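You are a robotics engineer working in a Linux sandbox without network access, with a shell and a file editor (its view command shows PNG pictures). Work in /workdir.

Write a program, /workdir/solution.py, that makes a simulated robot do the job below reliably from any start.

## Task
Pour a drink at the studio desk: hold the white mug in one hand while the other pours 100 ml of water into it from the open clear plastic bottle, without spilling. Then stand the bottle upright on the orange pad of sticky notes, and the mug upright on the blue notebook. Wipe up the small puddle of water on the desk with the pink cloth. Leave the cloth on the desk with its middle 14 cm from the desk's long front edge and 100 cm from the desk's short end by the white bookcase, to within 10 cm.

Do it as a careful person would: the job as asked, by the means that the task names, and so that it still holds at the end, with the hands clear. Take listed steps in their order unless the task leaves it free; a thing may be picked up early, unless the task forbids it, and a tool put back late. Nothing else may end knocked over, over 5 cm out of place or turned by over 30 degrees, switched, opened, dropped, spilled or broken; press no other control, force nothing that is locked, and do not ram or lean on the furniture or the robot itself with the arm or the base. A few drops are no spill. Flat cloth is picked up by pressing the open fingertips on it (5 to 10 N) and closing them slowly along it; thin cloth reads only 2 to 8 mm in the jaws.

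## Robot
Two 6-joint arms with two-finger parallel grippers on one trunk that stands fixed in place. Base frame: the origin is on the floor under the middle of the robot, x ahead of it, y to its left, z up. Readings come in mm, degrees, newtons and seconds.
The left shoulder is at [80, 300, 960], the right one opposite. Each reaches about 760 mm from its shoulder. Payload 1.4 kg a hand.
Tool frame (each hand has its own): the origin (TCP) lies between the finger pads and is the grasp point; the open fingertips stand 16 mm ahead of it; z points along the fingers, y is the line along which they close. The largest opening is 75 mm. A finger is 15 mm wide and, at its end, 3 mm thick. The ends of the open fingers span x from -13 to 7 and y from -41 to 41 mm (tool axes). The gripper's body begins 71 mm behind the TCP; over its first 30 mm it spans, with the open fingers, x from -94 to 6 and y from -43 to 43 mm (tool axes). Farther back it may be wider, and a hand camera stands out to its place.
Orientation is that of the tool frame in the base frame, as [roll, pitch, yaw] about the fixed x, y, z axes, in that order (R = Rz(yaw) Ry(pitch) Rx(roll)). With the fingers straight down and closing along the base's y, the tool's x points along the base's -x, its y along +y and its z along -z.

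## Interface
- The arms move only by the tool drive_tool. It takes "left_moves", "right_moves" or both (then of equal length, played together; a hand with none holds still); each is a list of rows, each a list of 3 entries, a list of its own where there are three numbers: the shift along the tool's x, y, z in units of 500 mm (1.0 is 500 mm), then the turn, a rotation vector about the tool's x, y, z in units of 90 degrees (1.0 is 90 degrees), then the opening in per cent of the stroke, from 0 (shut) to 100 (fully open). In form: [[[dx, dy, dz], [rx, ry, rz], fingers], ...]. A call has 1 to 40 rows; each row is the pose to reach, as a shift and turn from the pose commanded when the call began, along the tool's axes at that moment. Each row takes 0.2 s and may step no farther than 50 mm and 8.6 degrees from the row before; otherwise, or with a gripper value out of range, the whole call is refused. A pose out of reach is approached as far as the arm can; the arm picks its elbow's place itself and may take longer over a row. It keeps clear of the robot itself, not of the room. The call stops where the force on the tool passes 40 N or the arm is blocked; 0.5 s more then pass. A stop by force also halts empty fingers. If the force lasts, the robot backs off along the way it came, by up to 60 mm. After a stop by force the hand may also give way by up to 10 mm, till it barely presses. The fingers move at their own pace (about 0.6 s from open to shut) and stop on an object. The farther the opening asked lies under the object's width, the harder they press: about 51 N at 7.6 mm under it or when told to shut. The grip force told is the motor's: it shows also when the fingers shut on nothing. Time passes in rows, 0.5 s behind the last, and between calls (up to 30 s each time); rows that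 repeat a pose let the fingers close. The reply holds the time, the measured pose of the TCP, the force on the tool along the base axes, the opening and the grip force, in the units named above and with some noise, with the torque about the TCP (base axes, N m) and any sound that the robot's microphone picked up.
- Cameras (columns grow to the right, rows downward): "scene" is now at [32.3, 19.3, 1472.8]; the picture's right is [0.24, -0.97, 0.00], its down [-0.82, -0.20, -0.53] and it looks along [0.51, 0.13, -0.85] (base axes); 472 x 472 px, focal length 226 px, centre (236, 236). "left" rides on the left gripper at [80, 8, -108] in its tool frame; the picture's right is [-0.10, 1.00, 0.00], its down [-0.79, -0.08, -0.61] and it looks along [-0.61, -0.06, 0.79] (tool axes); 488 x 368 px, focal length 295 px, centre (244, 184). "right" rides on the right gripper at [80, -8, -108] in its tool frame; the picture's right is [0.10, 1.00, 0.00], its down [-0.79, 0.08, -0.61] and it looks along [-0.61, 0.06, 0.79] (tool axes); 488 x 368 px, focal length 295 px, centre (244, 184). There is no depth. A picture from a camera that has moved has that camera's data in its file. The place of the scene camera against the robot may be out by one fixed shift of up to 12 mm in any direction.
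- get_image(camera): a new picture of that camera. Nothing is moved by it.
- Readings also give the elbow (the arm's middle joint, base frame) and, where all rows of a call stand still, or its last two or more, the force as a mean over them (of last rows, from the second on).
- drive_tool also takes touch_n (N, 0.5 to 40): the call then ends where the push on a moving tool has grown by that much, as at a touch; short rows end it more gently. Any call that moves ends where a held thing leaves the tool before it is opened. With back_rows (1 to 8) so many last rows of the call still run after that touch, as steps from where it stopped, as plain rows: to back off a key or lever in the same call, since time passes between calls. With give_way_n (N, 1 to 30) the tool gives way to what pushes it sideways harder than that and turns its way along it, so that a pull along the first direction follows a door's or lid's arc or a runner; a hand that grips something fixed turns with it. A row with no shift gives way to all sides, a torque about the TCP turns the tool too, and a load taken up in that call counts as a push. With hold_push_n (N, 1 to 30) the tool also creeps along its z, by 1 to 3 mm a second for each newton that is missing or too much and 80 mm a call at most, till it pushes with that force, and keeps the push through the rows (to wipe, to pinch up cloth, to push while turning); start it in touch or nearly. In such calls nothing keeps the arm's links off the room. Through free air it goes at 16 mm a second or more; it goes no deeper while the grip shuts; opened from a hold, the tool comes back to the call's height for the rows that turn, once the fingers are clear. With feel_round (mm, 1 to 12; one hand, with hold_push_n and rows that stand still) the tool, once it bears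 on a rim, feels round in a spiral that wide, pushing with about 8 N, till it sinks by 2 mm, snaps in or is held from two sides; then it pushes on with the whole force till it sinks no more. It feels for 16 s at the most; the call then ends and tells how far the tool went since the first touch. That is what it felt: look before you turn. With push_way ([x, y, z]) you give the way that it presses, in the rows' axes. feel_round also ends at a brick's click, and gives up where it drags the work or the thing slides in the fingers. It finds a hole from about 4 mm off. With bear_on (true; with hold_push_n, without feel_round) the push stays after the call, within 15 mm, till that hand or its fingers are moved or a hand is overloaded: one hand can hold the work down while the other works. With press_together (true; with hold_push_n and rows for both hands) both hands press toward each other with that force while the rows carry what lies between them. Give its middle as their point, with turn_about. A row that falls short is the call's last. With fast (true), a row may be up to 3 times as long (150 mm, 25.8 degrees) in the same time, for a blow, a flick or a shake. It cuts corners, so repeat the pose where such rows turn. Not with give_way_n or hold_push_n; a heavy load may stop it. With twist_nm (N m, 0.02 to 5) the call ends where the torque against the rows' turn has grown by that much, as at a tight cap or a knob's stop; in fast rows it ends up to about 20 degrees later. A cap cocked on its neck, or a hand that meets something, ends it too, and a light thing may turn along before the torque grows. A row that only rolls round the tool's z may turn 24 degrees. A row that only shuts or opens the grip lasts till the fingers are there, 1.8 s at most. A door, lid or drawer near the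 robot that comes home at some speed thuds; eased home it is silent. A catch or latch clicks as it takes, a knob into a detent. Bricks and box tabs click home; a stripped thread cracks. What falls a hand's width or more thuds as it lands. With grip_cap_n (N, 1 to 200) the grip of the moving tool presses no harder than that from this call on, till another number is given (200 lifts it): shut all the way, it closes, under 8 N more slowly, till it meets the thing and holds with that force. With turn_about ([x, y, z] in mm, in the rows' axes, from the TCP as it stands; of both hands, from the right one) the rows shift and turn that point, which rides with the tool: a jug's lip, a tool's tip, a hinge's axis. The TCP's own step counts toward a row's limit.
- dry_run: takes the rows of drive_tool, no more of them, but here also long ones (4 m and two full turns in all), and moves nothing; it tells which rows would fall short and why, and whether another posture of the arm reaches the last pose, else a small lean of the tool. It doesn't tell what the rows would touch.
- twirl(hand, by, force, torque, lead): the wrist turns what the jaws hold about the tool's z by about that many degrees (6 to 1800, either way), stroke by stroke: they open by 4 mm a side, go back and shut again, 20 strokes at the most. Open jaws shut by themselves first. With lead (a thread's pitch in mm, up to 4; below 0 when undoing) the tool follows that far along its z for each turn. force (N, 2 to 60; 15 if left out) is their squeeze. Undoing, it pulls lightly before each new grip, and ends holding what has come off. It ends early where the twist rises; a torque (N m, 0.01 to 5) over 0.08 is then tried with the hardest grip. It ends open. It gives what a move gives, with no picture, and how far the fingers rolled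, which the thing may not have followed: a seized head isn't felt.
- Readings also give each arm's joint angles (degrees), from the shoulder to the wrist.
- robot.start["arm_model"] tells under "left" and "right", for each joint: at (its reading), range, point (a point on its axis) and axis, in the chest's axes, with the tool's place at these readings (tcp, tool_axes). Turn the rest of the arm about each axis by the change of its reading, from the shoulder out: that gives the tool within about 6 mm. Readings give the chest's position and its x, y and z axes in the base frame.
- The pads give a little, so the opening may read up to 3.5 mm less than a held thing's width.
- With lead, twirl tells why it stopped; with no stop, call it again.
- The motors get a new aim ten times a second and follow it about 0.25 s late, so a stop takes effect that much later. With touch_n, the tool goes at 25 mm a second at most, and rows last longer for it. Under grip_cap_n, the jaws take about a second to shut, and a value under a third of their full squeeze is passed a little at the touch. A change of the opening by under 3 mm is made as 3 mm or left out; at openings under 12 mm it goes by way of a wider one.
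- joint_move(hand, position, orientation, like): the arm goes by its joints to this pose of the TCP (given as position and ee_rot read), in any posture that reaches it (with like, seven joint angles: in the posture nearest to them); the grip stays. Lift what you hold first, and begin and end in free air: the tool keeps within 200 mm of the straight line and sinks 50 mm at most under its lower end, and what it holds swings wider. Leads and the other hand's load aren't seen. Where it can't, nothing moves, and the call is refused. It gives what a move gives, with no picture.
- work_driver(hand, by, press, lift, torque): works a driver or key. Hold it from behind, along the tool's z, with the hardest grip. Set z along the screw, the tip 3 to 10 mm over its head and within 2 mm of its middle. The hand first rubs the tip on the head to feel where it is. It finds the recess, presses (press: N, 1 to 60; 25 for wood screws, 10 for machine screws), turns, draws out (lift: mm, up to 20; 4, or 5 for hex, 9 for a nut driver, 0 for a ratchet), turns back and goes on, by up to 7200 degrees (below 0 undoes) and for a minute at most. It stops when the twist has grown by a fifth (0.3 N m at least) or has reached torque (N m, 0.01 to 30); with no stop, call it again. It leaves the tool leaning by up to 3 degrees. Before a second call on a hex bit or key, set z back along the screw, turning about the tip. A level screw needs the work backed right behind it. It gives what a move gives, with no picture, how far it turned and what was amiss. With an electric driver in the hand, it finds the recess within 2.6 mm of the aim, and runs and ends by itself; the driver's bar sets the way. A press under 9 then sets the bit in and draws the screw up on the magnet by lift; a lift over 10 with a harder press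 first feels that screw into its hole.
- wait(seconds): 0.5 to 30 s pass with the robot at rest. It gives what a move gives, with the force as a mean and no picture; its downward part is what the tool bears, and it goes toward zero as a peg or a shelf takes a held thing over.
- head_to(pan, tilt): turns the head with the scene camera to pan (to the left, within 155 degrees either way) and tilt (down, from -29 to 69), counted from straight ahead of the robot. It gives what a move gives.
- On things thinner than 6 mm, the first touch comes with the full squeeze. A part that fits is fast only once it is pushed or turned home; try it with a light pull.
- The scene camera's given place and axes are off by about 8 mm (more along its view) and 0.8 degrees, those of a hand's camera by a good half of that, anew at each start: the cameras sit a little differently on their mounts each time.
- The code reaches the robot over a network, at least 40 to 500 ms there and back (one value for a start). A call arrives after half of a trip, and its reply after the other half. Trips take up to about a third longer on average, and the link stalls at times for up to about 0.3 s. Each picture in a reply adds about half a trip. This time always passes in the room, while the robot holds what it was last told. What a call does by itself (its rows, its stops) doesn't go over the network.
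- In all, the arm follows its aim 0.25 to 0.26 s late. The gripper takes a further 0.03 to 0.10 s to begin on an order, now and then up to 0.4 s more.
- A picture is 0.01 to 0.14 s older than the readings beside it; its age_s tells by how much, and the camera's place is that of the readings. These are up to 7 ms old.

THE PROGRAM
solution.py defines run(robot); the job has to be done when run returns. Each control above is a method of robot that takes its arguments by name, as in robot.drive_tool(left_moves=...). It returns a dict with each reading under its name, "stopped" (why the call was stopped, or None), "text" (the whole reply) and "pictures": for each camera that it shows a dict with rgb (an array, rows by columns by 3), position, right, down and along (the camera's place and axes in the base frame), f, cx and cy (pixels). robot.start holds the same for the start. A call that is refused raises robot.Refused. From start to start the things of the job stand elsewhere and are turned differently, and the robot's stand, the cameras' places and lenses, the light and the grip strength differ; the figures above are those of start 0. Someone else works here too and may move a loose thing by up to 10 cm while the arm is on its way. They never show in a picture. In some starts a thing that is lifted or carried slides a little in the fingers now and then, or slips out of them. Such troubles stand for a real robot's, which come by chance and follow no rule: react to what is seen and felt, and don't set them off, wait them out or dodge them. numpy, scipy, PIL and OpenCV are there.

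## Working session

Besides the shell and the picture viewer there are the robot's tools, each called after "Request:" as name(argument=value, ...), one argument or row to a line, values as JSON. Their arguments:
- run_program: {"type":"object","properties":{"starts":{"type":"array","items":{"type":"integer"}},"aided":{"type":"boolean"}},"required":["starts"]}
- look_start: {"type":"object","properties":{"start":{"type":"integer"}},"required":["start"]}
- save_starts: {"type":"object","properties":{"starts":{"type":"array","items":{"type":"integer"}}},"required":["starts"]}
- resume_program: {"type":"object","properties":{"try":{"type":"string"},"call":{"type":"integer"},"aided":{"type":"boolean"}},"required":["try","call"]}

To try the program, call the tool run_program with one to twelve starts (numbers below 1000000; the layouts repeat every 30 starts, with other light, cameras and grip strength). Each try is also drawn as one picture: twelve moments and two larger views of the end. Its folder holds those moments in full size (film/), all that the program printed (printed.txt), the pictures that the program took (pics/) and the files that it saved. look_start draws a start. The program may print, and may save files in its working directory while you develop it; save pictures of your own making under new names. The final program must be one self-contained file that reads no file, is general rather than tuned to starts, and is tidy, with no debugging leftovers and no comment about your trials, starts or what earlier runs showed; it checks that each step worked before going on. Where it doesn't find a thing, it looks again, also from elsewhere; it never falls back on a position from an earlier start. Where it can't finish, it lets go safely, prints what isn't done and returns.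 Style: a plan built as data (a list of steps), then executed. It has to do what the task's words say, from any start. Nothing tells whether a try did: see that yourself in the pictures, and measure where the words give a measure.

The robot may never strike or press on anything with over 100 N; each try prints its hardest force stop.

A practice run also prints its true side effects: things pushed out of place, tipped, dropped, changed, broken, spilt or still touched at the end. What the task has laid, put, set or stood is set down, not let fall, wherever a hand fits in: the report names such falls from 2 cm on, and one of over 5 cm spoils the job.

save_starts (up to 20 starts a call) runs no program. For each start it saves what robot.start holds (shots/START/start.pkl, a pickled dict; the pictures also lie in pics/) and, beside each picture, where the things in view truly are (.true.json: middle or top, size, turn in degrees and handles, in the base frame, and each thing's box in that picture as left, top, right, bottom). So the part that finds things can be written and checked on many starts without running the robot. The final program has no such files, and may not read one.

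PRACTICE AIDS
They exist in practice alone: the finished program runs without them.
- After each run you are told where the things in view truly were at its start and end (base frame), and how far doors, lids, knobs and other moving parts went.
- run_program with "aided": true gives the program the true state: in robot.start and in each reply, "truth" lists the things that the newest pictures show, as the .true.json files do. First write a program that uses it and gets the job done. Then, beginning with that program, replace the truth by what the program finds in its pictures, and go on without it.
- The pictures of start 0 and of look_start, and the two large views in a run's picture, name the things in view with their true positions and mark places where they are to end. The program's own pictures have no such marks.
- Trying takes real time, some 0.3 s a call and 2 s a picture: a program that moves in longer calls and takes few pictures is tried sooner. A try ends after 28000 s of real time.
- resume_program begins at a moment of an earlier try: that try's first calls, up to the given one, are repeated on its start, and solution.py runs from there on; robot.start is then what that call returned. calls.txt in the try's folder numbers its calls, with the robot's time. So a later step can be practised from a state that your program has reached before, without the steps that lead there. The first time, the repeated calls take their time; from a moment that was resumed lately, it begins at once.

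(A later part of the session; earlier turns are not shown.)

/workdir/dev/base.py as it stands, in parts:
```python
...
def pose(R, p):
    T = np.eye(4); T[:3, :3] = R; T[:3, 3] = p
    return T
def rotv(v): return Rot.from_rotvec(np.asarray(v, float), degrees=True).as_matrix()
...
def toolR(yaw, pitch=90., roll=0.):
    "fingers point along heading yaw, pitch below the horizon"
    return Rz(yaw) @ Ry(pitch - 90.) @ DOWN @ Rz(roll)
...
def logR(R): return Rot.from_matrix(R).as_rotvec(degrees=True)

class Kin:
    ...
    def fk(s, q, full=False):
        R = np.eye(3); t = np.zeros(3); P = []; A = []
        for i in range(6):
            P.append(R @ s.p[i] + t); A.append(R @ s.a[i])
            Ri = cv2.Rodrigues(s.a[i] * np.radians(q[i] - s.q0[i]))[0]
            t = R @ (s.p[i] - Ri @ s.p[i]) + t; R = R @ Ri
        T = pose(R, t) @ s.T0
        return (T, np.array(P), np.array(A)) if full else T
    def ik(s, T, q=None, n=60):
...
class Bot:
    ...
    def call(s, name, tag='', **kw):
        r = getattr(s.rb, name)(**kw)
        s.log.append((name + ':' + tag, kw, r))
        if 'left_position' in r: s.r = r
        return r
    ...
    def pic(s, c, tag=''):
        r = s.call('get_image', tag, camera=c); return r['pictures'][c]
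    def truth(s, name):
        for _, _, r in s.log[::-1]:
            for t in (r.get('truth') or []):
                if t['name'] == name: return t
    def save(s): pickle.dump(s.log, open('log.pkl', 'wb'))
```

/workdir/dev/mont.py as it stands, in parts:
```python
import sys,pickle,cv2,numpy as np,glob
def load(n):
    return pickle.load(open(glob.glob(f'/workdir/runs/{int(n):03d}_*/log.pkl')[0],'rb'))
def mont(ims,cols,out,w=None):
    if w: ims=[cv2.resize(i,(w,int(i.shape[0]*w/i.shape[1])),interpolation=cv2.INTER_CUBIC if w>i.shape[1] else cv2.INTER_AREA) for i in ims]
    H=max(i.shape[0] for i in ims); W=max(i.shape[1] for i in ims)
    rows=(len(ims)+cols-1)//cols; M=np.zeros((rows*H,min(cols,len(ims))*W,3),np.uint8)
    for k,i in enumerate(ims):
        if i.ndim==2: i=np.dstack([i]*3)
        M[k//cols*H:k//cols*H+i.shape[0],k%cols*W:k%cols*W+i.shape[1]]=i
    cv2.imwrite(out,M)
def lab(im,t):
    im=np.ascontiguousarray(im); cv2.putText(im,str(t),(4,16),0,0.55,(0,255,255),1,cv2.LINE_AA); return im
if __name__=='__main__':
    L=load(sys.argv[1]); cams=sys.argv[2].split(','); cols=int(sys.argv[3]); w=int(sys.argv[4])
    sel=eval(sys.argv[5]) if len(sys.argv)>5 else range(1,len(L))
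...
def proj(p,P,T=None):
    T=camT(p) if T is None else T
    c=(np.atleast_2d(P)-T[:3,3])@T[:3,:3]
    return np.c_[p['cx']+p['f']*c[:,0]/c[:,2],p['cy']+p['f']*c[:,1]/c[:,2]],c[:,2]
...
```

View /workdir/v/m.png

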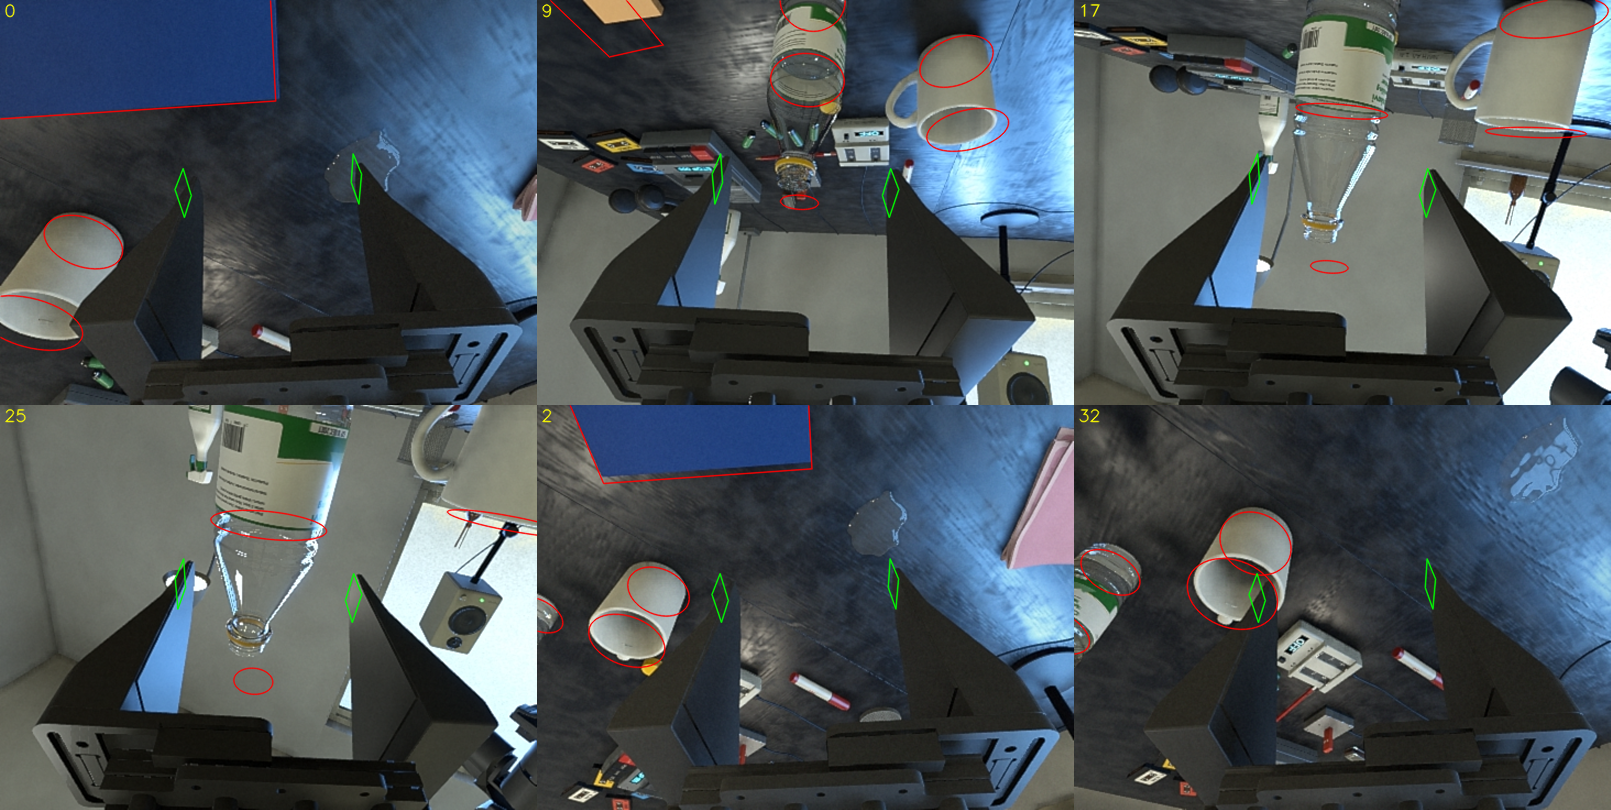

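```bash
cd /workdir; python3 - <<'E'
import sys; sys.path.insert(0,'/workdir/dev')
from mont import *
L=load(3)
ims=[]
for i,(x0,y0) in [(9,(190,0)),(13,(180,0)),(17,(180,0)),(21,(185,0))]:
    p=L[i][2]['pictures']['right']; im=p['rgb'][y0:y0+250,x0:x0+125,::-1]
    ims.append(cv2.resize(im[::-1,::-1],None,fx=3.5,fy=3.5,interpolation=cv2.INTER_CUBIC))
mont(ims,4,'/workdir/v/m.png')
import json
ims=[]
for s in range(0,40):
    st=pickle.load(open(f'/workdir/shots/{s}/start.pkl','rb')); p=st['pictures']['scene']
    t=[t for t in json.load(open(f'/workdir/shots/{s}/pics/000_scene.true.json'))['things'] if t['name']=='water bottle'][0]
    u,v=proj(p,t['centre'])[0][0].astype(int)
    ims.append(lab(cv2.resize(p['rgb'][v-30:v+30,u-20:u+20,::-1],None,fx=4,fy=4,interpolation=cv2.INTER_CUBIC),s))
mont(ims,10,'/workdir/v/m2.png')
E
```

```text
(no output)
```

View /workdir/v/m.png

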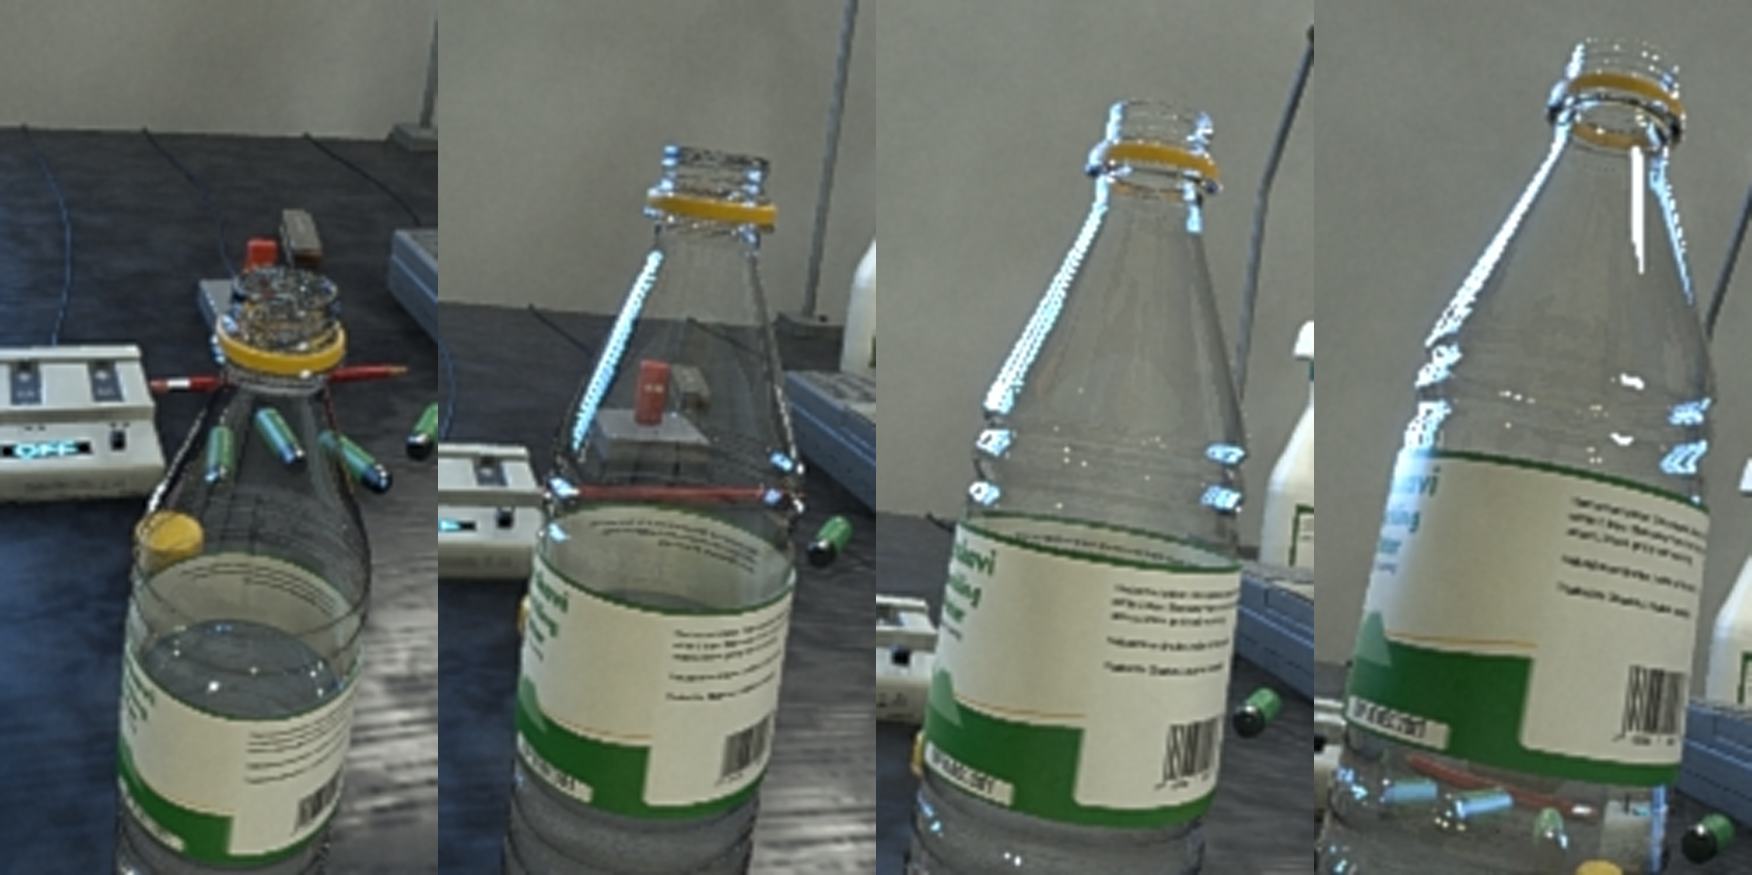

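View /workdir/v/m2.png

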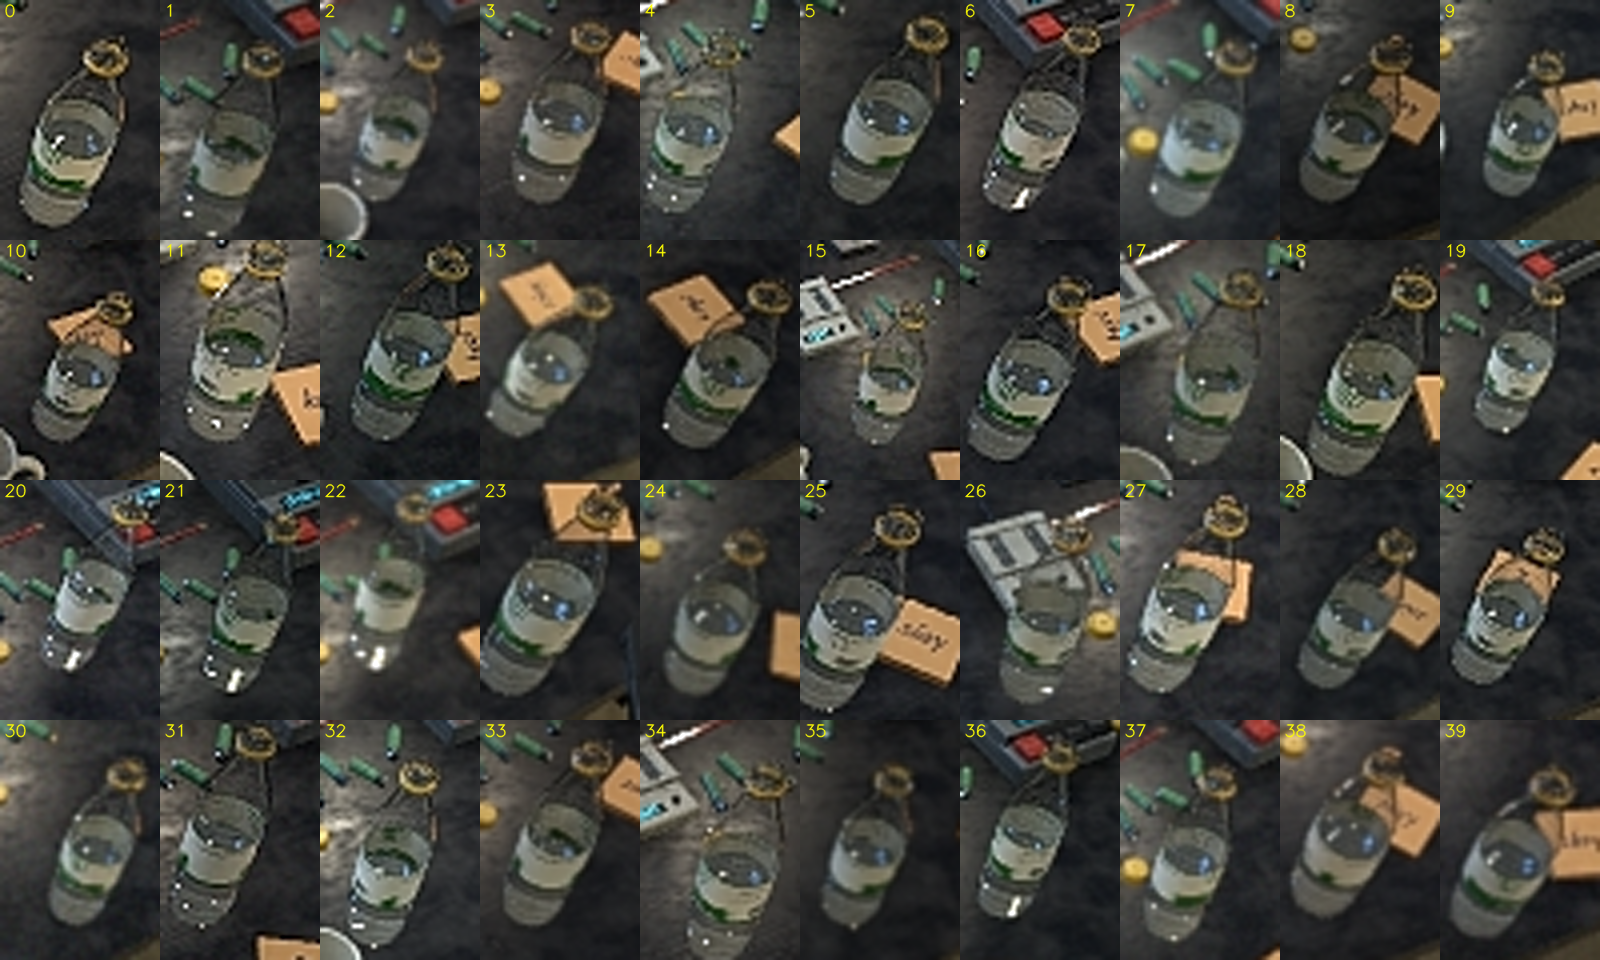

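```bash
cd /workdir; cat >> dev/base.py <<'E'
    def jmove(s, tag='', w=35., **tg):
        "joint-space path through rows"
        if not hasattr(s, 'kin'): s.kin = {h: Kin(s.rb.start, h) for h in ('left', 'right')}
        Q = {}
        for h, T in tg.items():
            q0 = np.array(s.r[h + '_joint angles'])[[0, 1, 3, 4, 5, 6]]
            q1, e = s.kin[h].ik(T, q0)
            if e > 2: print('UNREACH', tag, h, e, q1)
            Q[h] = (q0, q1)
        n = 3
        while True:
            u = (1 - np.cos(np.pi * np.arange(0, n + 1) / n)) / 2; kw = {}; worst = 0
            for h, (q0, q1) in Q.items():
                F = [s.kin[h].fk(q0 + (q1 - q0) * k) for k in u]; A = np.linalg.inv(F[0])
                for a, b in zip(F, F[1:]): worst = max(worst, np.linalg.norm(a[:3, 3] - b[:3, 3]) / 42, np.linalg.norm(logR(a[:3, :3].T @ b[:3, :3])) / 7.5)
                kw[h + '_moves'] = [[list((A @ f)[:3, 3] / 500), list(logR((A @ f)[:3, :3]) / 90), float(s.open[h])] for f in F[1:]]
            if worst <= 1: break
            n += 1
        r = s.call('drive_tool', tag, **kw)
        if r['stopped']: print('STOP', tag, r['stopped'])
        return r
def azim(d): return np.degrees(np.arctan2(d[1], d[0]))
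def unit(a): return np.array([np.cos(np.radians(a)), np.sin(np.radians(a)), 0.])
def at(p, z): return np.array([p[0], p[1], z], float)
BASE = {'left': np.array([60., 300, 0]), 'right': np.array([60., -300, 0])}
def mug_axis(t): return at(t['centre'], 0) - 19 * unit(t['yaw'])
E
cat > dev/e2.py <<'E'
def run(robot):
    b = Bot(robot); b.verbose = False
    try:
        b.jmove(left=pose(toolR(25), BASE['left'] + 300 * unit(25) + [0, 0, 1000]), right=pose(toolR(-35), BASE['right'] + 300 * unit(-35) + [0, 0, 1000]))
        b.call('head_to', pan=0, tilt=45); b.pic('scene', 'survey')
        leaf = at(b.truth('desk side leaf')['top'], 0)
        D = lambda u, v: leaf + u * unit(-45) + v * unit(45)
        pud = D(-640, 165); cl = D(-775, 395)
        a = azim(pud - BASE['left'])
        for roll, back, z in [(0, 30, 980), (70, 30, 980), (-70, 30, 980)]:
            p = pud - back * unit(a + roll)
            b.jmove(left=pose(toolR(a + roll), at(p, z)), tag='pud'); b.pic('left', 'pud')
        a = azim(cl - BASE['left'])
        b.jmove(left=pose(toolR(a, 75), at(cl - 130 * unit(a), 950)), tag='cloth'); b.pic('left', 'cloth')
        m = mug_axis(b.truth('mug')); a = azim(m - BASE['left']); rad = np.linalg.norm(m - BASE['left'])
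        b.jmove(left=pose(toolR(a, 80), at(m - max(90, rad - 420) * unit(a), 990)), tag='mug'); b.pic('left', 'mug')
        b.call('head_to', pan=35, tilt=52); b.pic('scene', 'clothscene')
        tilt = np.clip((rad - 440) / 3.7, 0, 40)
        for roll in (90, -90):
            R = rotv(np.cross(unit(a), [0, 0, 1]) * tilt) @ toolR(a + roll)
            b.jmove(left=pose(R, at(m - 37 * unit(a), 835) - 60 * R[:, 2]), tag='pregrasp'); b.pic('left', 'pre')
            b.jmove(left=pose(toolR(a, 80), at(m - max(90, rad - 420) * unit(a), 990)), tag='mug')
        b.jmove(left=pose(toolR(0), [380, 300, 1000]))
        b.call('head_to', pan=0, tilt=45)
        bot = at(b.truth('water bottle')['centre'], 0); yaw = azim(bot - BASE['right']); d = unit(yaw)
        for back, z, pitch in [(170, 1010, 60), (130, 900, 25), (70, 865, 12)]:
            b.jmove(right=pose(toolR(yaw, pitch), at(bot - d * back, z)), tag='bot'); b.pic('right', 'bot')
        b.pic('scene', 'pre')
    finally:
        b.save()
E
cat dev/base.py dev/e2.py > solution.py
```

```text
(no output)
```

Request:
run_program(
  starts=[1,5,7,11,20,23],
  aided=true,
)

```text
start 1: the program ran to its end; ended at 60 s after 30 calls; force stops 0; side effects: none; picture: runs/004_start1/film.png
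truly, at the start (base frame, mm): mug middle [532.0, 83.0, 797.0], turned 24.0 degrees; water bottle middle [683.0, -14.0, 856.0], turned 33.0 degrees; sticky notes middle [622.0, -123.0, 755.0], turned -169.0 degrees; blue notebook middle [358.0, 215.0, 758.0], turned -28.0 degrees; pink microfibre cloth middle [516.0, 664.0, 756.0], its own corners [[428.0, 594.0, 752.0], [438.0, 590.0, 754.0], [440.0, 589.0, 757.0], [434.0, 604.0, 763.0]], 28% lying open; desk side leaf top [785.0, -163.0, 750.0], turned -45.0 degrees; notebook cover middle [358.0, 215.0, 767.0], turned to -0.0 degrees (shut 0.0, open 178.0); ratchet screwdriver middle [295.0, 469.0, 768.0], turned -123.0 degrees; battery charger middle [771.0, 163.0, 765.0], turned -45.0 degrees; knob controller middle [234.0, 689.0, 832.0], turned -46.0 degrees; lid middle [728.0, 64.0, 756.0], turned -45.0 degrees; controller stand middle [242.0, 692.0, 820.0], turned -45.0 degrees
truly, at the end (base frame, mm): mug middle [532.0, 83.0, 797.0], turned 24.0 degrees; water bottle middle [683.0, -14.0, 856.0], turned 33.0 degrees; sticky notes middle [622.0, -123.0, 755.0], turned -169.0 degrees; blue notebook middle [358.0, 215.0, 758.0], turned -28.0 degrees; pink microfibre cloth middle [516.0, 664.0, 756.0], its own corners [[428.0, 594.0, 752.0], [438.0, 590.0, 754.0], [440.0, 589.0, 757.0], [434.0, 604.0, 763.0]], 28% lying open; lid middle [728.0, 64.0, 756.0], turned -45.0 degrees; notebook cover middle [358.0, 215.0, 767.0], turned to -0.0 degrees (shut 0.0, open 178.0); rechargeable cell middle [801.0, 83.0, 757.0], turned -59.0 degrees; rechargeable cell middle [841.0, 67.0, 757.0], turned -39.0 degrees; ratchet screwdriver middle [295.0, 469.0, 768.0], turned -123.0 degrees; battery charger middle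 [771.0, 163.0, 765.0], turned -45.0 degrees; tape record key middle [956.0, -61.0, 790.0], slid to -0.0 (shut 0.0, open 4.0); pencil middle [912.0, 106.0, 754.0], turned -41.0 degrees; bit case lid middle [290.0, 551.0, 763.0], turned to -0.0 degrees (shut 0.0, open 150.0); bit case middle [290.0, 552.0, 756.0], turned -72.0 degrees; tape play key middle [980.0, -85.0, 790.0], slid to -0.0 (shut 0.0, open 4.0)
truly, parts that move: notebook cover turns from 0 (shut) to 178 (open) degrees: -0 at the start, -0 to -0 on the way, -0 at the end; bit case lid turns from 0 (shut) to 150 (open) degrees: -0 at the start, -0 to -0 on the way, -0 at the end; charger switch slides from 0 (shut) to 10 (open) mm: 0 at the start, 0 to 0 on the way, 0 at the end; sixteenth encoder knob turns from -140 (shut) to 140 (open) degrees: -0 at the start, -0 to -0 on the way, -0 at the end; send button slides from 0 (shut) to 2 (open) mm: -0 at the start, -0 to -0 on the way, -0 at the end; snapshot button slides from 0 (shut) to 2 (open) mm: -0 at the start, -0 to -0 on the way, -0 at the end; fifteenth encoder knob turns from -140 (shut) to 140 (open) degrees: -0 at the start, -0 to -0 on the way, -0 at the end; page c button slides from 0 (shut) to 2 (open) mm: -0 at the start, -0 to -0 on the way, -0 at the end

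start 5: the program ran to its end; ended at 64 s after 30 calls; force stops 0; side effects: none; picture: runs/004_start5/film.png
truly, at the start (base frame, mm): mug middle [394.0, -42.0, 797.0], turned -141.0 degrees; water bottle middle [581.0, -140.0, 856.0], turned -21.0 degrees; sticky notes middle [725.0, -317.0, 755.0], turned -109.0 degrees; blue notebook middle [289.0, 152.0, 758.0], turned 114.0 degrees; pink microfibre cloth middle [481.0, 558.0, 756.0], its own corners [[393.0, 487.0, 752.0], [403.0, 483.0, 754.0], [404.0, 483.0, 757.0], [399.0, 498.0, 763.0]], 28% lying open; desk side leaf top [750.0, -269.0, 750.0], turned -45.0 degrees; ratchet screwdriver middle [259.0, 363.0, 768.0], turned -123.0 degrees; notebook cover middle [289.0, 152.0, 767.0], turned to -0.0 degrees (shut 0.0, open 178.0); bit case lid middle [255.0, 445.0, 763.0], turned to -0.0 degrees (shut 0.0, open 150.0); bit case middle [255.0, 445.0, 756.0], turned -72.0 degrees; knob controller middle [199.0, 583.0, 832.0], turned -46.0 degrees; controller stand middle [207.0, 586.0, 820.0], turned -45.0 degrees; lid middle [693.0, -42.0, 756.0], turned -45.0 degrees; marker pen middle [792.0, 226.0, 759.0], turned 43.0 degrees; battery charger middle [735.0, 57.0, 765.0], turned -45.0 degrees
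truly, at the end (base frame, mm): mug middle [394.0, -42.0, 797.0], turned -141.0 degrees; water bottle middle [581.0, -140.0, 856.0], turned -21.0 degrees; sticky notes middle [725.0, -317.0, 755.0], turned -109.0 degrees; blue notebook middle [289.0, 152.0, 758.0], turned 114.0 degrees; pink microfibre cloth middle [481.0, 558.0, 756.0], its own corners [[393.0, 487.0, 752.0], [403.0, 483.0, 754.0], [404.0, 483.0, 757.0], [399.0, 498.0, 763.0]], 28% lying open; desk side leaf top [750.0, -269.0, 750.0], turned -45.0 degrees; lid middle [693.0, -42.0, 756.0], turned -45.0 degrees; ratchet screwdriver middle [259.0, 363.0, 768.0], turned -123.0 degrees; charger switch middle [723.0, 13.0, 775.0], slid to 0.0 (shut 0.0, open 10.0); notebook cover middle [289.0, 152.0, 767.0], turned to -0.0 degrees (shut 0.0, open 178.0); bit case lid middle [255.0, 445.0, 763.0], turned to -0.0 degrees (shut 0.0, open 150.0); rechargeable cell middle [766.0, -23.0, 757.0], turned -59.0 degrees; bit case middle [255.0, 445.0, 756.0], turned -72.0 degrees; battery charger middle [735.0, 57.0, 765.0], turned -45.0 degrees; knob controller middle [199.0, 583.0, 832.0], turned -46.0 degrees; ninth encoder knob middle [158.0, 596.0, 842.0], turned to -0.0 degrees (shut -140.0, open 140.0)
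truly, parts that move: notebook cover turns from 0 (shut) to 178 (open) degrees: -0 at the start, -0 to -0 on the way, -0 at the end; bit case lid turns from 0 (shut) to 150 (open) degrees: -0 at the start, -0 to -0 on the way, -0 at the end; backslash key slides from 0 (shut) to 1 (open) mm: -0 at the start, -0 to -0 on the way, -0 at the end; delete key slides from 0 (shut) to 1 (open) mm: -0 at the start, -0 to -0 on the way, -0 at the end; enter key slides from 0 (shut) to 1 (open) mm: -0 at the start, -0 to -0 on the way, -0 at the end; fourth encoder knob turns from -140 (shut) to 140 (open) degrees: -0 at the start, -0 to -0 on the way, -0 at the end; charger switch slides from 0 (shut) to 10 (open) mm: 0 at the start, 0 to 0 on the way, 0 at the end; tape record key slides from 0 (shut) to 4 (open) mm: -0 at the start, -0 to -0 on the way, -0 at the end

start 7: the program ran to its end; ended at 65 s after 30 calls; force stops 0; side effects: none; picture: runs/004_start7/film.png
truly, at the start (base frame, mm): mug middle [582.0, 22.0, 797.0], turned -48.0 degrees; water bottle middle [637.0, -88.0, 856.0], turned -36.0 degrees; sticky notes middle [568.0, -217.0, 755.0], turned 47.0 degrees; blue notebook middle [276.0, 116.0, 758.0], turned 68.0 degrees; pink microfibre cloth middle [481.0, 558.0, 756.0], its own corners [[393.0, 487.0, 752.0], [403.0, 483.0, 754.0], [404.0, 483.0, 757.0], [399.0, 498.0, 763.0]], 28% lying open; desk side leaf top [750.0, -269.0, 750.0], turned -45.0 degrees; ratchet screwdriver middle [259.0, 363.0, 768.0], turned -123.0 degrees; bit case lid middle [255.0, 445.0, 763.0], turned to -0.0 degrees (shut 0.0, open 150.0); bit case middle [255.0, 445.0, 756.0], turned -72.0 degrees; notebook cover middle [276.0, 116.0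, 767.0], turned to -0.0 degrees (shut 0.0, open 178.0); knob controller middle [199.0, 583.0, 832.0], turned -46.0 degrees; controller stand middle [207.0, 586.0, 820.0], turned -45.0 degrees; lid middle [693.0, -42.0, 756.0], turned -45.0 degrees; marker pen middle [792.0, 226.0, 759.0], turned 43.0 degrees; battery charger middle [735.0, 57.0, 765.0], turned -45.0 degrees; charger switch middle [723.0, 13.0, 775.0], slid to 0.0 (shut 0.0, open 10.0)
truly, at the end (base frame, mm): mug middle [582.0, 22.0, 797.0], turned -48.0 degrees; water bottle middle [637.0, -88.0, 856.0], turned -36.0 degrees; sticky notes middle [568.0, -217.0, 755.0], turned 47.0 degrees; blue notebook middle [276.0, 116.0, 758.0], turned 68.0 degrees; pink microfibre cloth middle [481.0, 558.0, 756.0], its own corners [[393.0, 487.0, 752.0], [403.0, 483.0, 754.0], [404.0, 483.0, 757.0], [399.0, 498.0, 763.0]], 28% lying open; lid middle [693.0, -42.0, 756.0], turned -45.0 degrees; charger switch middle [723.0, 13.0, 775.0], slid to 0.0 (shut 0.0, open 10.0); rechargeable cell middle [766.0, -23.0, 757.0], turned -59.0 degrees; ratchet screwdriver middle [259.0, 363.0, 768.0], turned -123.0 degrees; battery charger middle [735.0, 57.0, 765.0], turned -45.0 degrees; rechargeable cell middle [813.0, -81.0, 757.0], turned -24.0 degrees; rechargeable cell middle [805.0, -39.0, 757.0], turned -39.0 degrees; bit case lid middle [255.0, 445.0, 763.0], turned to -0.0 degrees (shut 0.0, open 150.0); bit case middle [255.0, 445.0, 756.0], turned -72.0 degrees; notebook cover middle [276.0, 116.0, 767.0], turned to -0.0 degrees (shut 0.0, open 178.0); rechargeable cell middle [871.0, -100.0, 757.0], turned -83.0 degrees
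truly, parts that move: bit case lid turns from 0 (shut) to 150 (open) degrees: -0 at the start, -0 to -0 on the way, -0 at the end; notebook cover turns from 0 (shut) to 178 (open) degrees: -0 at the start, -0 to -0 on the way, -0 at the end; charger switch slides from 0 (shut) to 10 (open) mm: 0 at the start, 0 to 0 on the way, 0 at the end; backslash key slides from 0 (shut) to 1 (open) mm: -0 at the start, -0 to -0 on the way, -0 at the end; delete key slides from 0 (shut) to 1 (open) mm: -0 at the start, -0 to -0 on the way, -0 at the end; right key slides from 0 (shut) to 1 (open) mm: -0 at the start, -0 to -0 on the way, -0 at the end; eighth encoder knob turns from -140 (shut) to 140 (open) degrees: -0 at the start, -0 to -0 on the way, -0 at the end; fourth encoder knob turns from -140 (shut) to 140 (open) degrees: -0 at the start, -0 to -0 on the way, -0 at the end

start 11: the program ran to its end; ended at 57 s after 30 calls; force stops 0; side effects: none; picture: runs/004_start11/film.png
truly, at the start (base frame, mm): mug middle [400.0, 91.0, 797.0], turned 47.0 degrees; water bottle middle [547.0, 52.0, 856.0], turned 125.0 degrees; sticky notes middle [594.0, -33.0, 755.0], turned -53.0 degrees; blue notebook middle [343.0, 260.0, 758.0], turned -50.0 degrees; desk side leaf top [750.0, -127.0, 750.0], turned -45.0 degrees; notebook cover middle [343.0, 260.0, 767.0], turned to -0.0 degrees (shut 0.0, open 178.0); ratchet screwdriver middle [259.0, 504.0, 768.0], turned -123.0 degrees; bit case lid middle [255.0, 587.0, 763.0], turned to -0.0 degrees (shut 0.0, open 150.0); battery charger middle [735.0, 198.0, 765.0], turned -45.0 degrees; lid middle [693.0, 99.0, 756.0], turned -45.0 degrees; marker pen middle [792.0, 368.0, 759.0], turned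 43.0 degrees; controller plug middle [273.0, 702.0, 856.0], turned 44.0 degrees; twelfth encoder knob middle [210.0, 683.0, 842.0], turned to -0.0 degrees (shut -140.0, open 140.0); rechargeable cell middle [766.0, 118.0, 757.0], turned -59.0 degrees; fourth encoder knob middle [243.0, 714.0, 870.0], turned to -0.0 degrees (shut -140.0, open 140.0)
truly, at the end (base frame, mm): mug middle [457.0, 78.0, 797.0], turned 45.0 degrees; water bottle middle [547.0, 52.0, 856.0], turned 125.0 degrees; sticky notes middle [594.0, -33.0, 755.0], turned -53.0 degrees; blue notebook middle [343.0, 260.0, 758.0], turned -50.0 degrees; pink microfibre cloth middle [481.0, 700.0, 756.0], its own corners [[393.0, 629.0, 752.0], [403.0, 625.0, 754.0], [404.0, 625.0, 757.0], [399.0, 639.0, 763.0]], 28% lying open; desk side leaf top [750.0, -127.0, 750.0], turned -45.0 degrees; lid middle [693.0, 99.0, 756.0], turned -45.0 degrees; notebook cover middle [343.0, 260.0, 767.0], turned to -0.0 degrees (shut 0.0, open 178.0); rechargeable cell middle [766.0, 118.0, 757.0], turned -59.0 degrees; ratchet screwdriver middle [259.0, 504.0, 768.0], turned -123.0 degrees; battery charger middle [735.0, 198.0, 765.0], turned -45.0 degrees; rechargeable cell middle [813.0, 61.0, 757.0], turned -24.0 degrees; rechargeable cell middle [805.0, 102.0, 757.0], turned -39.0 degrees; rechargeable cell middle [871.0, 41.0, 757.0], turned -83.0 degrees; pencil middle [877.0, 141.0, 754.0], turned -41.0 degrees; tape record key middle [921.0, -25.0, 790.0], slid to -0.0 (shut 0.0, open 4.0)
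truly, parts that move: notebook cover turns from 0 (shut) to 178 (open) degrees: -0 at the start, -0 to -0 on the way, -0 at the end; bit case lid turns from 0 (shut) to 150 (open) degrees: -0 at the start, -0 to -0 on the way, -0 at the end; twelfth encoder knob turns from -140 (shut) to 140 (open) degrees: -0 at the start, -0 to -0 on the way, -0 at the end; fourth encoder knob turns from -140 (shut) to 140 (open) degrees: -0 at the start, -0 to -0 on the way, -0 at the end; seventh encoder knob turns from -140 (shut) to 140 (open) degrees: -0 at the start, -0 to -0 on the way, -0 at the end; third encoder knob turns from -140 (shut) to 140 (open) degrees: -0 at the start, -0 to -0 on the way, -0 at the end; tenth encoder knob turns from -140 (shut) to 140 (open) degrees: -0 at the start, -0 to -0 on the way, -0 at the end; fourteenth encoder knob turns from -140 (shut) to 140 (open) degrees: -0 at the start, -0 to -0 on the way, -0 at the end

start 20: the program ran to its end; ended at 61 s after 30 calls; force stops 0; side effects: none; picture: runs/004_start20/film.png
truly, at the start (base frame, mm): mug middle [483.0, 20.0, 797.0], turned 107.0 degrees; water bottle middle [760.0, -84.0, 856.0], turned 12.0 degrees; sticky notes middle [612.0, -190.0, 755.0], turned -64.0 degrees; blue notebook middle [358.0, 196.0, 758.0], turned 107.0 degrees; pink microfibre cloth middle [516.0, 594.0, 756.0], its own corners [[428.0, 523.0, 752.0], [438.0, 519.0, 754.0], [440.0, 519.0, 757.0], [434.0, 533.0, 763.0]], 28% lying open; desk side leaf top [785.0, -233.0, 750.0], turned -45.0 degrees; notebook cover middle [358.0, 197.0, 767.0], turned to -0.0 degrees (shut 0.0, open 178.0); ratchet screwdriver middle [295.0, 398.0, 768.0], turned -123.0 degrees; bit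 case lid middle [290.0, 481.0, 763.0], turned to -0.0 degrees (shut 0.0, open 150.0); knob controller middle [234.0, 618.0, 832.0], turned -46.0 degrees; controller stand middle [242.0, 621.0, 820.0], turned -45.0 degrees; battery charger middle [771.0, 92.0, 765.0], turned -45.0 degrees
truly, at the end (base frame, mm): mug middle [535.0, -30.0, 797.0], turned 104.0 degrees; water bottle middle [760.0, -84.0, 856.0], turned 12.0 degrees; sticky notes middle [612.0, -190.0, 755.0], turned -64.0 degrees; blue notebook middle [358.0, 196.0, 758.0], turned 107.0 degrees; pink microfibre cloth middle [516.0, 594.0, 756.0], its own corners [[428.0, 523.0, 752.0], [438.0, 519.0, 754.0], [440.0, 519.0, 757.0], [434.0, 533.0, 763.0]], 28% lying open; battery charger middle [771.0, 92.0, 765.0], turned -45.0 degrees; notebook cover middle [358.0, 197.0, 767.0], turned to -0.0 degrees (shut 0.0, open 178.0); ratchet screwdriver middle [295.0, 398.0, 768.0], turned -123.0 degrees; tape record key middle [956.0, -132.0, 790.0], slid to -0.0 (shut 0.0, open 4.0); bit case lid middle [290.0, 481.0, 763.0], turned to -0.0 degrees (shut 0.0, open 150.0); tape play key middle [980.0, -156.0, 790.0], slid to -0.0 (shut 0.0, open 4.0); bit case middle [290.0, 481.0, 756.0], turned -72.0 degrees; tape rewind key middle [1004.0, -180.0, 790.0], slid to -0.0 (shut 0.0, open 4.0); memory stick middle [969.0, 92.0, 789.0], turned -45.0 degrees; tape stop key middle [1028.0, -204.0, 790.0], slid to -0.0 (shut 0.0, open 4.0); memory stick dock middle [969.0, 92.0, 762.0], turned -45.0 degrees
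truly, parts that move: notebook cover turns from 0 (shut) to 178 (open) degrees: -0 at the start, -0 to -0 on the way, -0 at the end; bit case lid turns from 0 (shut) to 150 (open) degrees: -0 at the start, -0 to -0 on the way, -0 at the end; delete key slides from 0 (shut) to 1 (open) mm: -0 at the start, -0 to -0 on the way, -0 at the end; enter key slides from 0 (shut) to 1 (open) mm: -0 at the start, -0 to -0 on the way, -0 at the end; second shift key slides from 0 (shut) to 1 (open) mm: -0 at the start, -0 to -0 on the way, -0 at the end; charger switch slides from 0 (shut) to 10 (open) mm: 0 at the start, 0 to 0 on the way, 0 at the end; eighth encoder knob turns from -140 (shut) to 140 (open) degrees: -0 at the start, -0 to -0 on the way, -0 at the end; twelfth encoder knob turns from -140 (shut) to 140 (open) degrees: -0 at the start, -0 to -0 on the way, -0 at the end
UNREACH bot right 21.593718799056447 [17.2 64.4  2.  82.9 90.   0. ]

start 23: the program ran to its end; ended at 61 s after 30 calls; force stops 0; side effects: none; picture: runs/004_start23/film.png
truly, at the start (base frame, mm): mug middle [461.0, 1.0, 797.0], turned 70.0 degrees; water bottle middle [588.0, -206.0, 856.0], turned -152.0 degrees; sticky notes middle [795.0, -274.0, 755.0], turned -168.0 degrees; blue notebook middle [297.0, 124.0, 758.0], turned -174.0 degrees; pink microfibre cloth middle [481.0, 558.0, 756.0], its own corners [[393.0, 487.0, 752.0], [403.0, 483.0, 754.0], [404.0, 483.0, 757.0], [399.0, 498.0, 763.0]], 28% lying open; desk side leaf top [750.0, -269.0, 750.0], turned -45.0 degrees; ratchet screwdriver middle [259.0, 363.0, 768.0], turned -123.0 degrees; notebook cover middle [297.0, 124.0, 767.0], turned to -0.0 degrees (shut 0.0, open 178.0); bit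 case lid middle [255.0, 445.0, 763.0], turned to -0.0 degrees (shut 0.0, open 150.0); bit case middle [255.0, 445.0, 756.0], turned -72.0 degrees; knob controller middle [199.0, 583.0, 832.0], turned -46.0 degrees; tenth encoder knob middle [175.0, 578.0, 842.0], turned to -0.0 degrees (shut -140.0, open 140.0); controller stand middle [207.0, 586.0, 820.0], turned -45.0 degrees; fourteenth encoder knob middle [159.0, 562.0, 828.0], turned to -0.0 degrees (shut -140.0, open 140.0); sixth encoder knob middle [192.0, 593.0, 856.0], turned to -0.0 degrees (shut -140.0, open 140.0); second encoder knob middle [208.0, 609.0, 870.0], turned to -0.0 degrees (shut -140.0, open 140.0)
truly, at the end (base frame, mm): mug middle [461.0, 1.0, 797.0], turned 70.0 degrees; water bottle middle [588.0, -206.0, 856.0], turned -152.0 degrees; sticky notes middle [795.0, -274.0, 755.0], turned -168.0 degrees; blue notebook middle [297.0, 124.0, 758.0], turned -174.0 degrees; pink microfibre cloth middle [481.0, 558.0, 756.0], its own corners [[393.0, 487.0, 752.0], [403.0, 483.0, 754.0], [404.0, 483.0, 757.0], [399.0, 498.0, 763.0]], 28% lying open; desk side leaf top [750.0, -269.0, 750.0], turned -45.0 degrees; lid middle [693.0, -42.0, 756.0], turned -45.0 degrees; ratchet screwdriver middle [259.0, 363.0, 768.0], turned -123.0 degrees; notebook cover middle [297.0, 124.0, 767.0], turned to -0.0 degrees (shut 0.0, open 178.0); bit case lid middle [255.0, 445.0, 763.0], turned to -0.0 degrees (shut 0.0, open 150.0); bit case middle [255.0, 445.0, 756.0], turned -72.0 degrees; charger switch middle [723.0, 13.0, 775.0], slid to 0.0 (shut 0.0, open 10.0); rechargeable cell middle [766.0, -23.0, 757.0], turned -59.0 degrees; rechargeable cell middle [813.0, -81.0, 757.0], turned -24.0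 degrees; rechargeable cell middle [805.0, -39.0, 757.0], turned -39.0 degrees; battery charger middle [735.0, 57.0, 765.0], turned -45.0 degrees
truly, parts that move: notebook cover turns from 0 (shut) to 178 (open) degrees: -0 at the start, -0 to -0 on the way, -0 at the end; bit case lid turns from 0 (shut) to 150 (open) degrees: -0 at the start, -0 to -0 on the way, -0 at the end; tenth encoder knob turns from -140 (shut) to 140 (open) degrees: -0 at the start, -0 to -0 on the way, -0 at the end; fourteenth encoder knob turns from -140 (shut) to 140 (open) degrees: -0 at the start, -0 to -0 on the way, -0 at the end; sixth encoder knob turns from -140 (shut) to 140 (open) degrees: -0 at the start, -0 to -0 on the way, -0 at the end; second encoder knob turns from -140 (shut) to 140 (open) degrees: -0 at the start, -0 to -0 on the way, -0 at the end; first encoder knob turns from -140 (shut) to 140 (open) degrees: -0 at the start, -0 to -0 on the way, -0 at the end; fifth encoder knob turns from -140 (shut) to 140 (open) degrees: -0 at the start, -0 to -0 on the way, -0 at the end
```

```bash
cd /workdir
sed -i "s#^def load(n):#def load(n,s=None):#; s#f'/workdir/runs/{int(n):03d}_\*/log.pkl'#f'/workdir/runs/{int(n):03d}_start{\"*\" if s is None else s}/log.pkl'#; s#L=load(sys.argv\[1\])#L=load(*sys.argv[1].split('.'))#" dev/mont.py; python3 - <<'E'
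import sys; sys.path.insert(0,'/workdir/dev')
from mont import *
for s in (11,20):
    L=load(4,s); last=None
    for i,(n,kw,r) in enumerate(L):
        for t in r.get('truth',[]):
            if t['name']=='mug' and t['centre']!=last: last=t['centre']; print(s,i,n,last,[L[j][2].get('left_position') for j in (i-2,i-1)])
ims=[]
for s in (1,5,7,20):
    L=load(4,s)
    for i,(n,kw,r) in enumerate(L):
        if n in('get_image:pud','get_image:cloth'): ims.append(lab(r['pictures']['left']['rgb'][:,:,::-1].copy(),f'{s} {i}'))
mont(ims,4,'/workdir/v/m.png',420)
ims=[]
for s in (1,5,7,20):
    L=load(4,s)
    for i,(n,kw,r) in enumerate(L):
        if n in('get_image:mug','get_image:pre','get_image:clothscene') and i<23: 
            p=list(r['pictures'].values())[0]
            ims.append(lab(p['rgb'][:368,:,::-1].copy(),f'{s} {i}'))
mont(ims,4,'/workdir/v/m2.png',420)
E
```

```text
11 0 start [400.0, 91.0, 797.0] [None, None]
11 16 drive_tool:pregrasp [457.0, 78.0, 797.0] [[321.4, 129.7, 985.6], None]
20 0 start [483.0, 20.0, 797.0] [None, None]
20 16 drive_tool:pregrasp [535.0, -30.0, 797.0] [[407.2, 60.9, 993.3], None]
```

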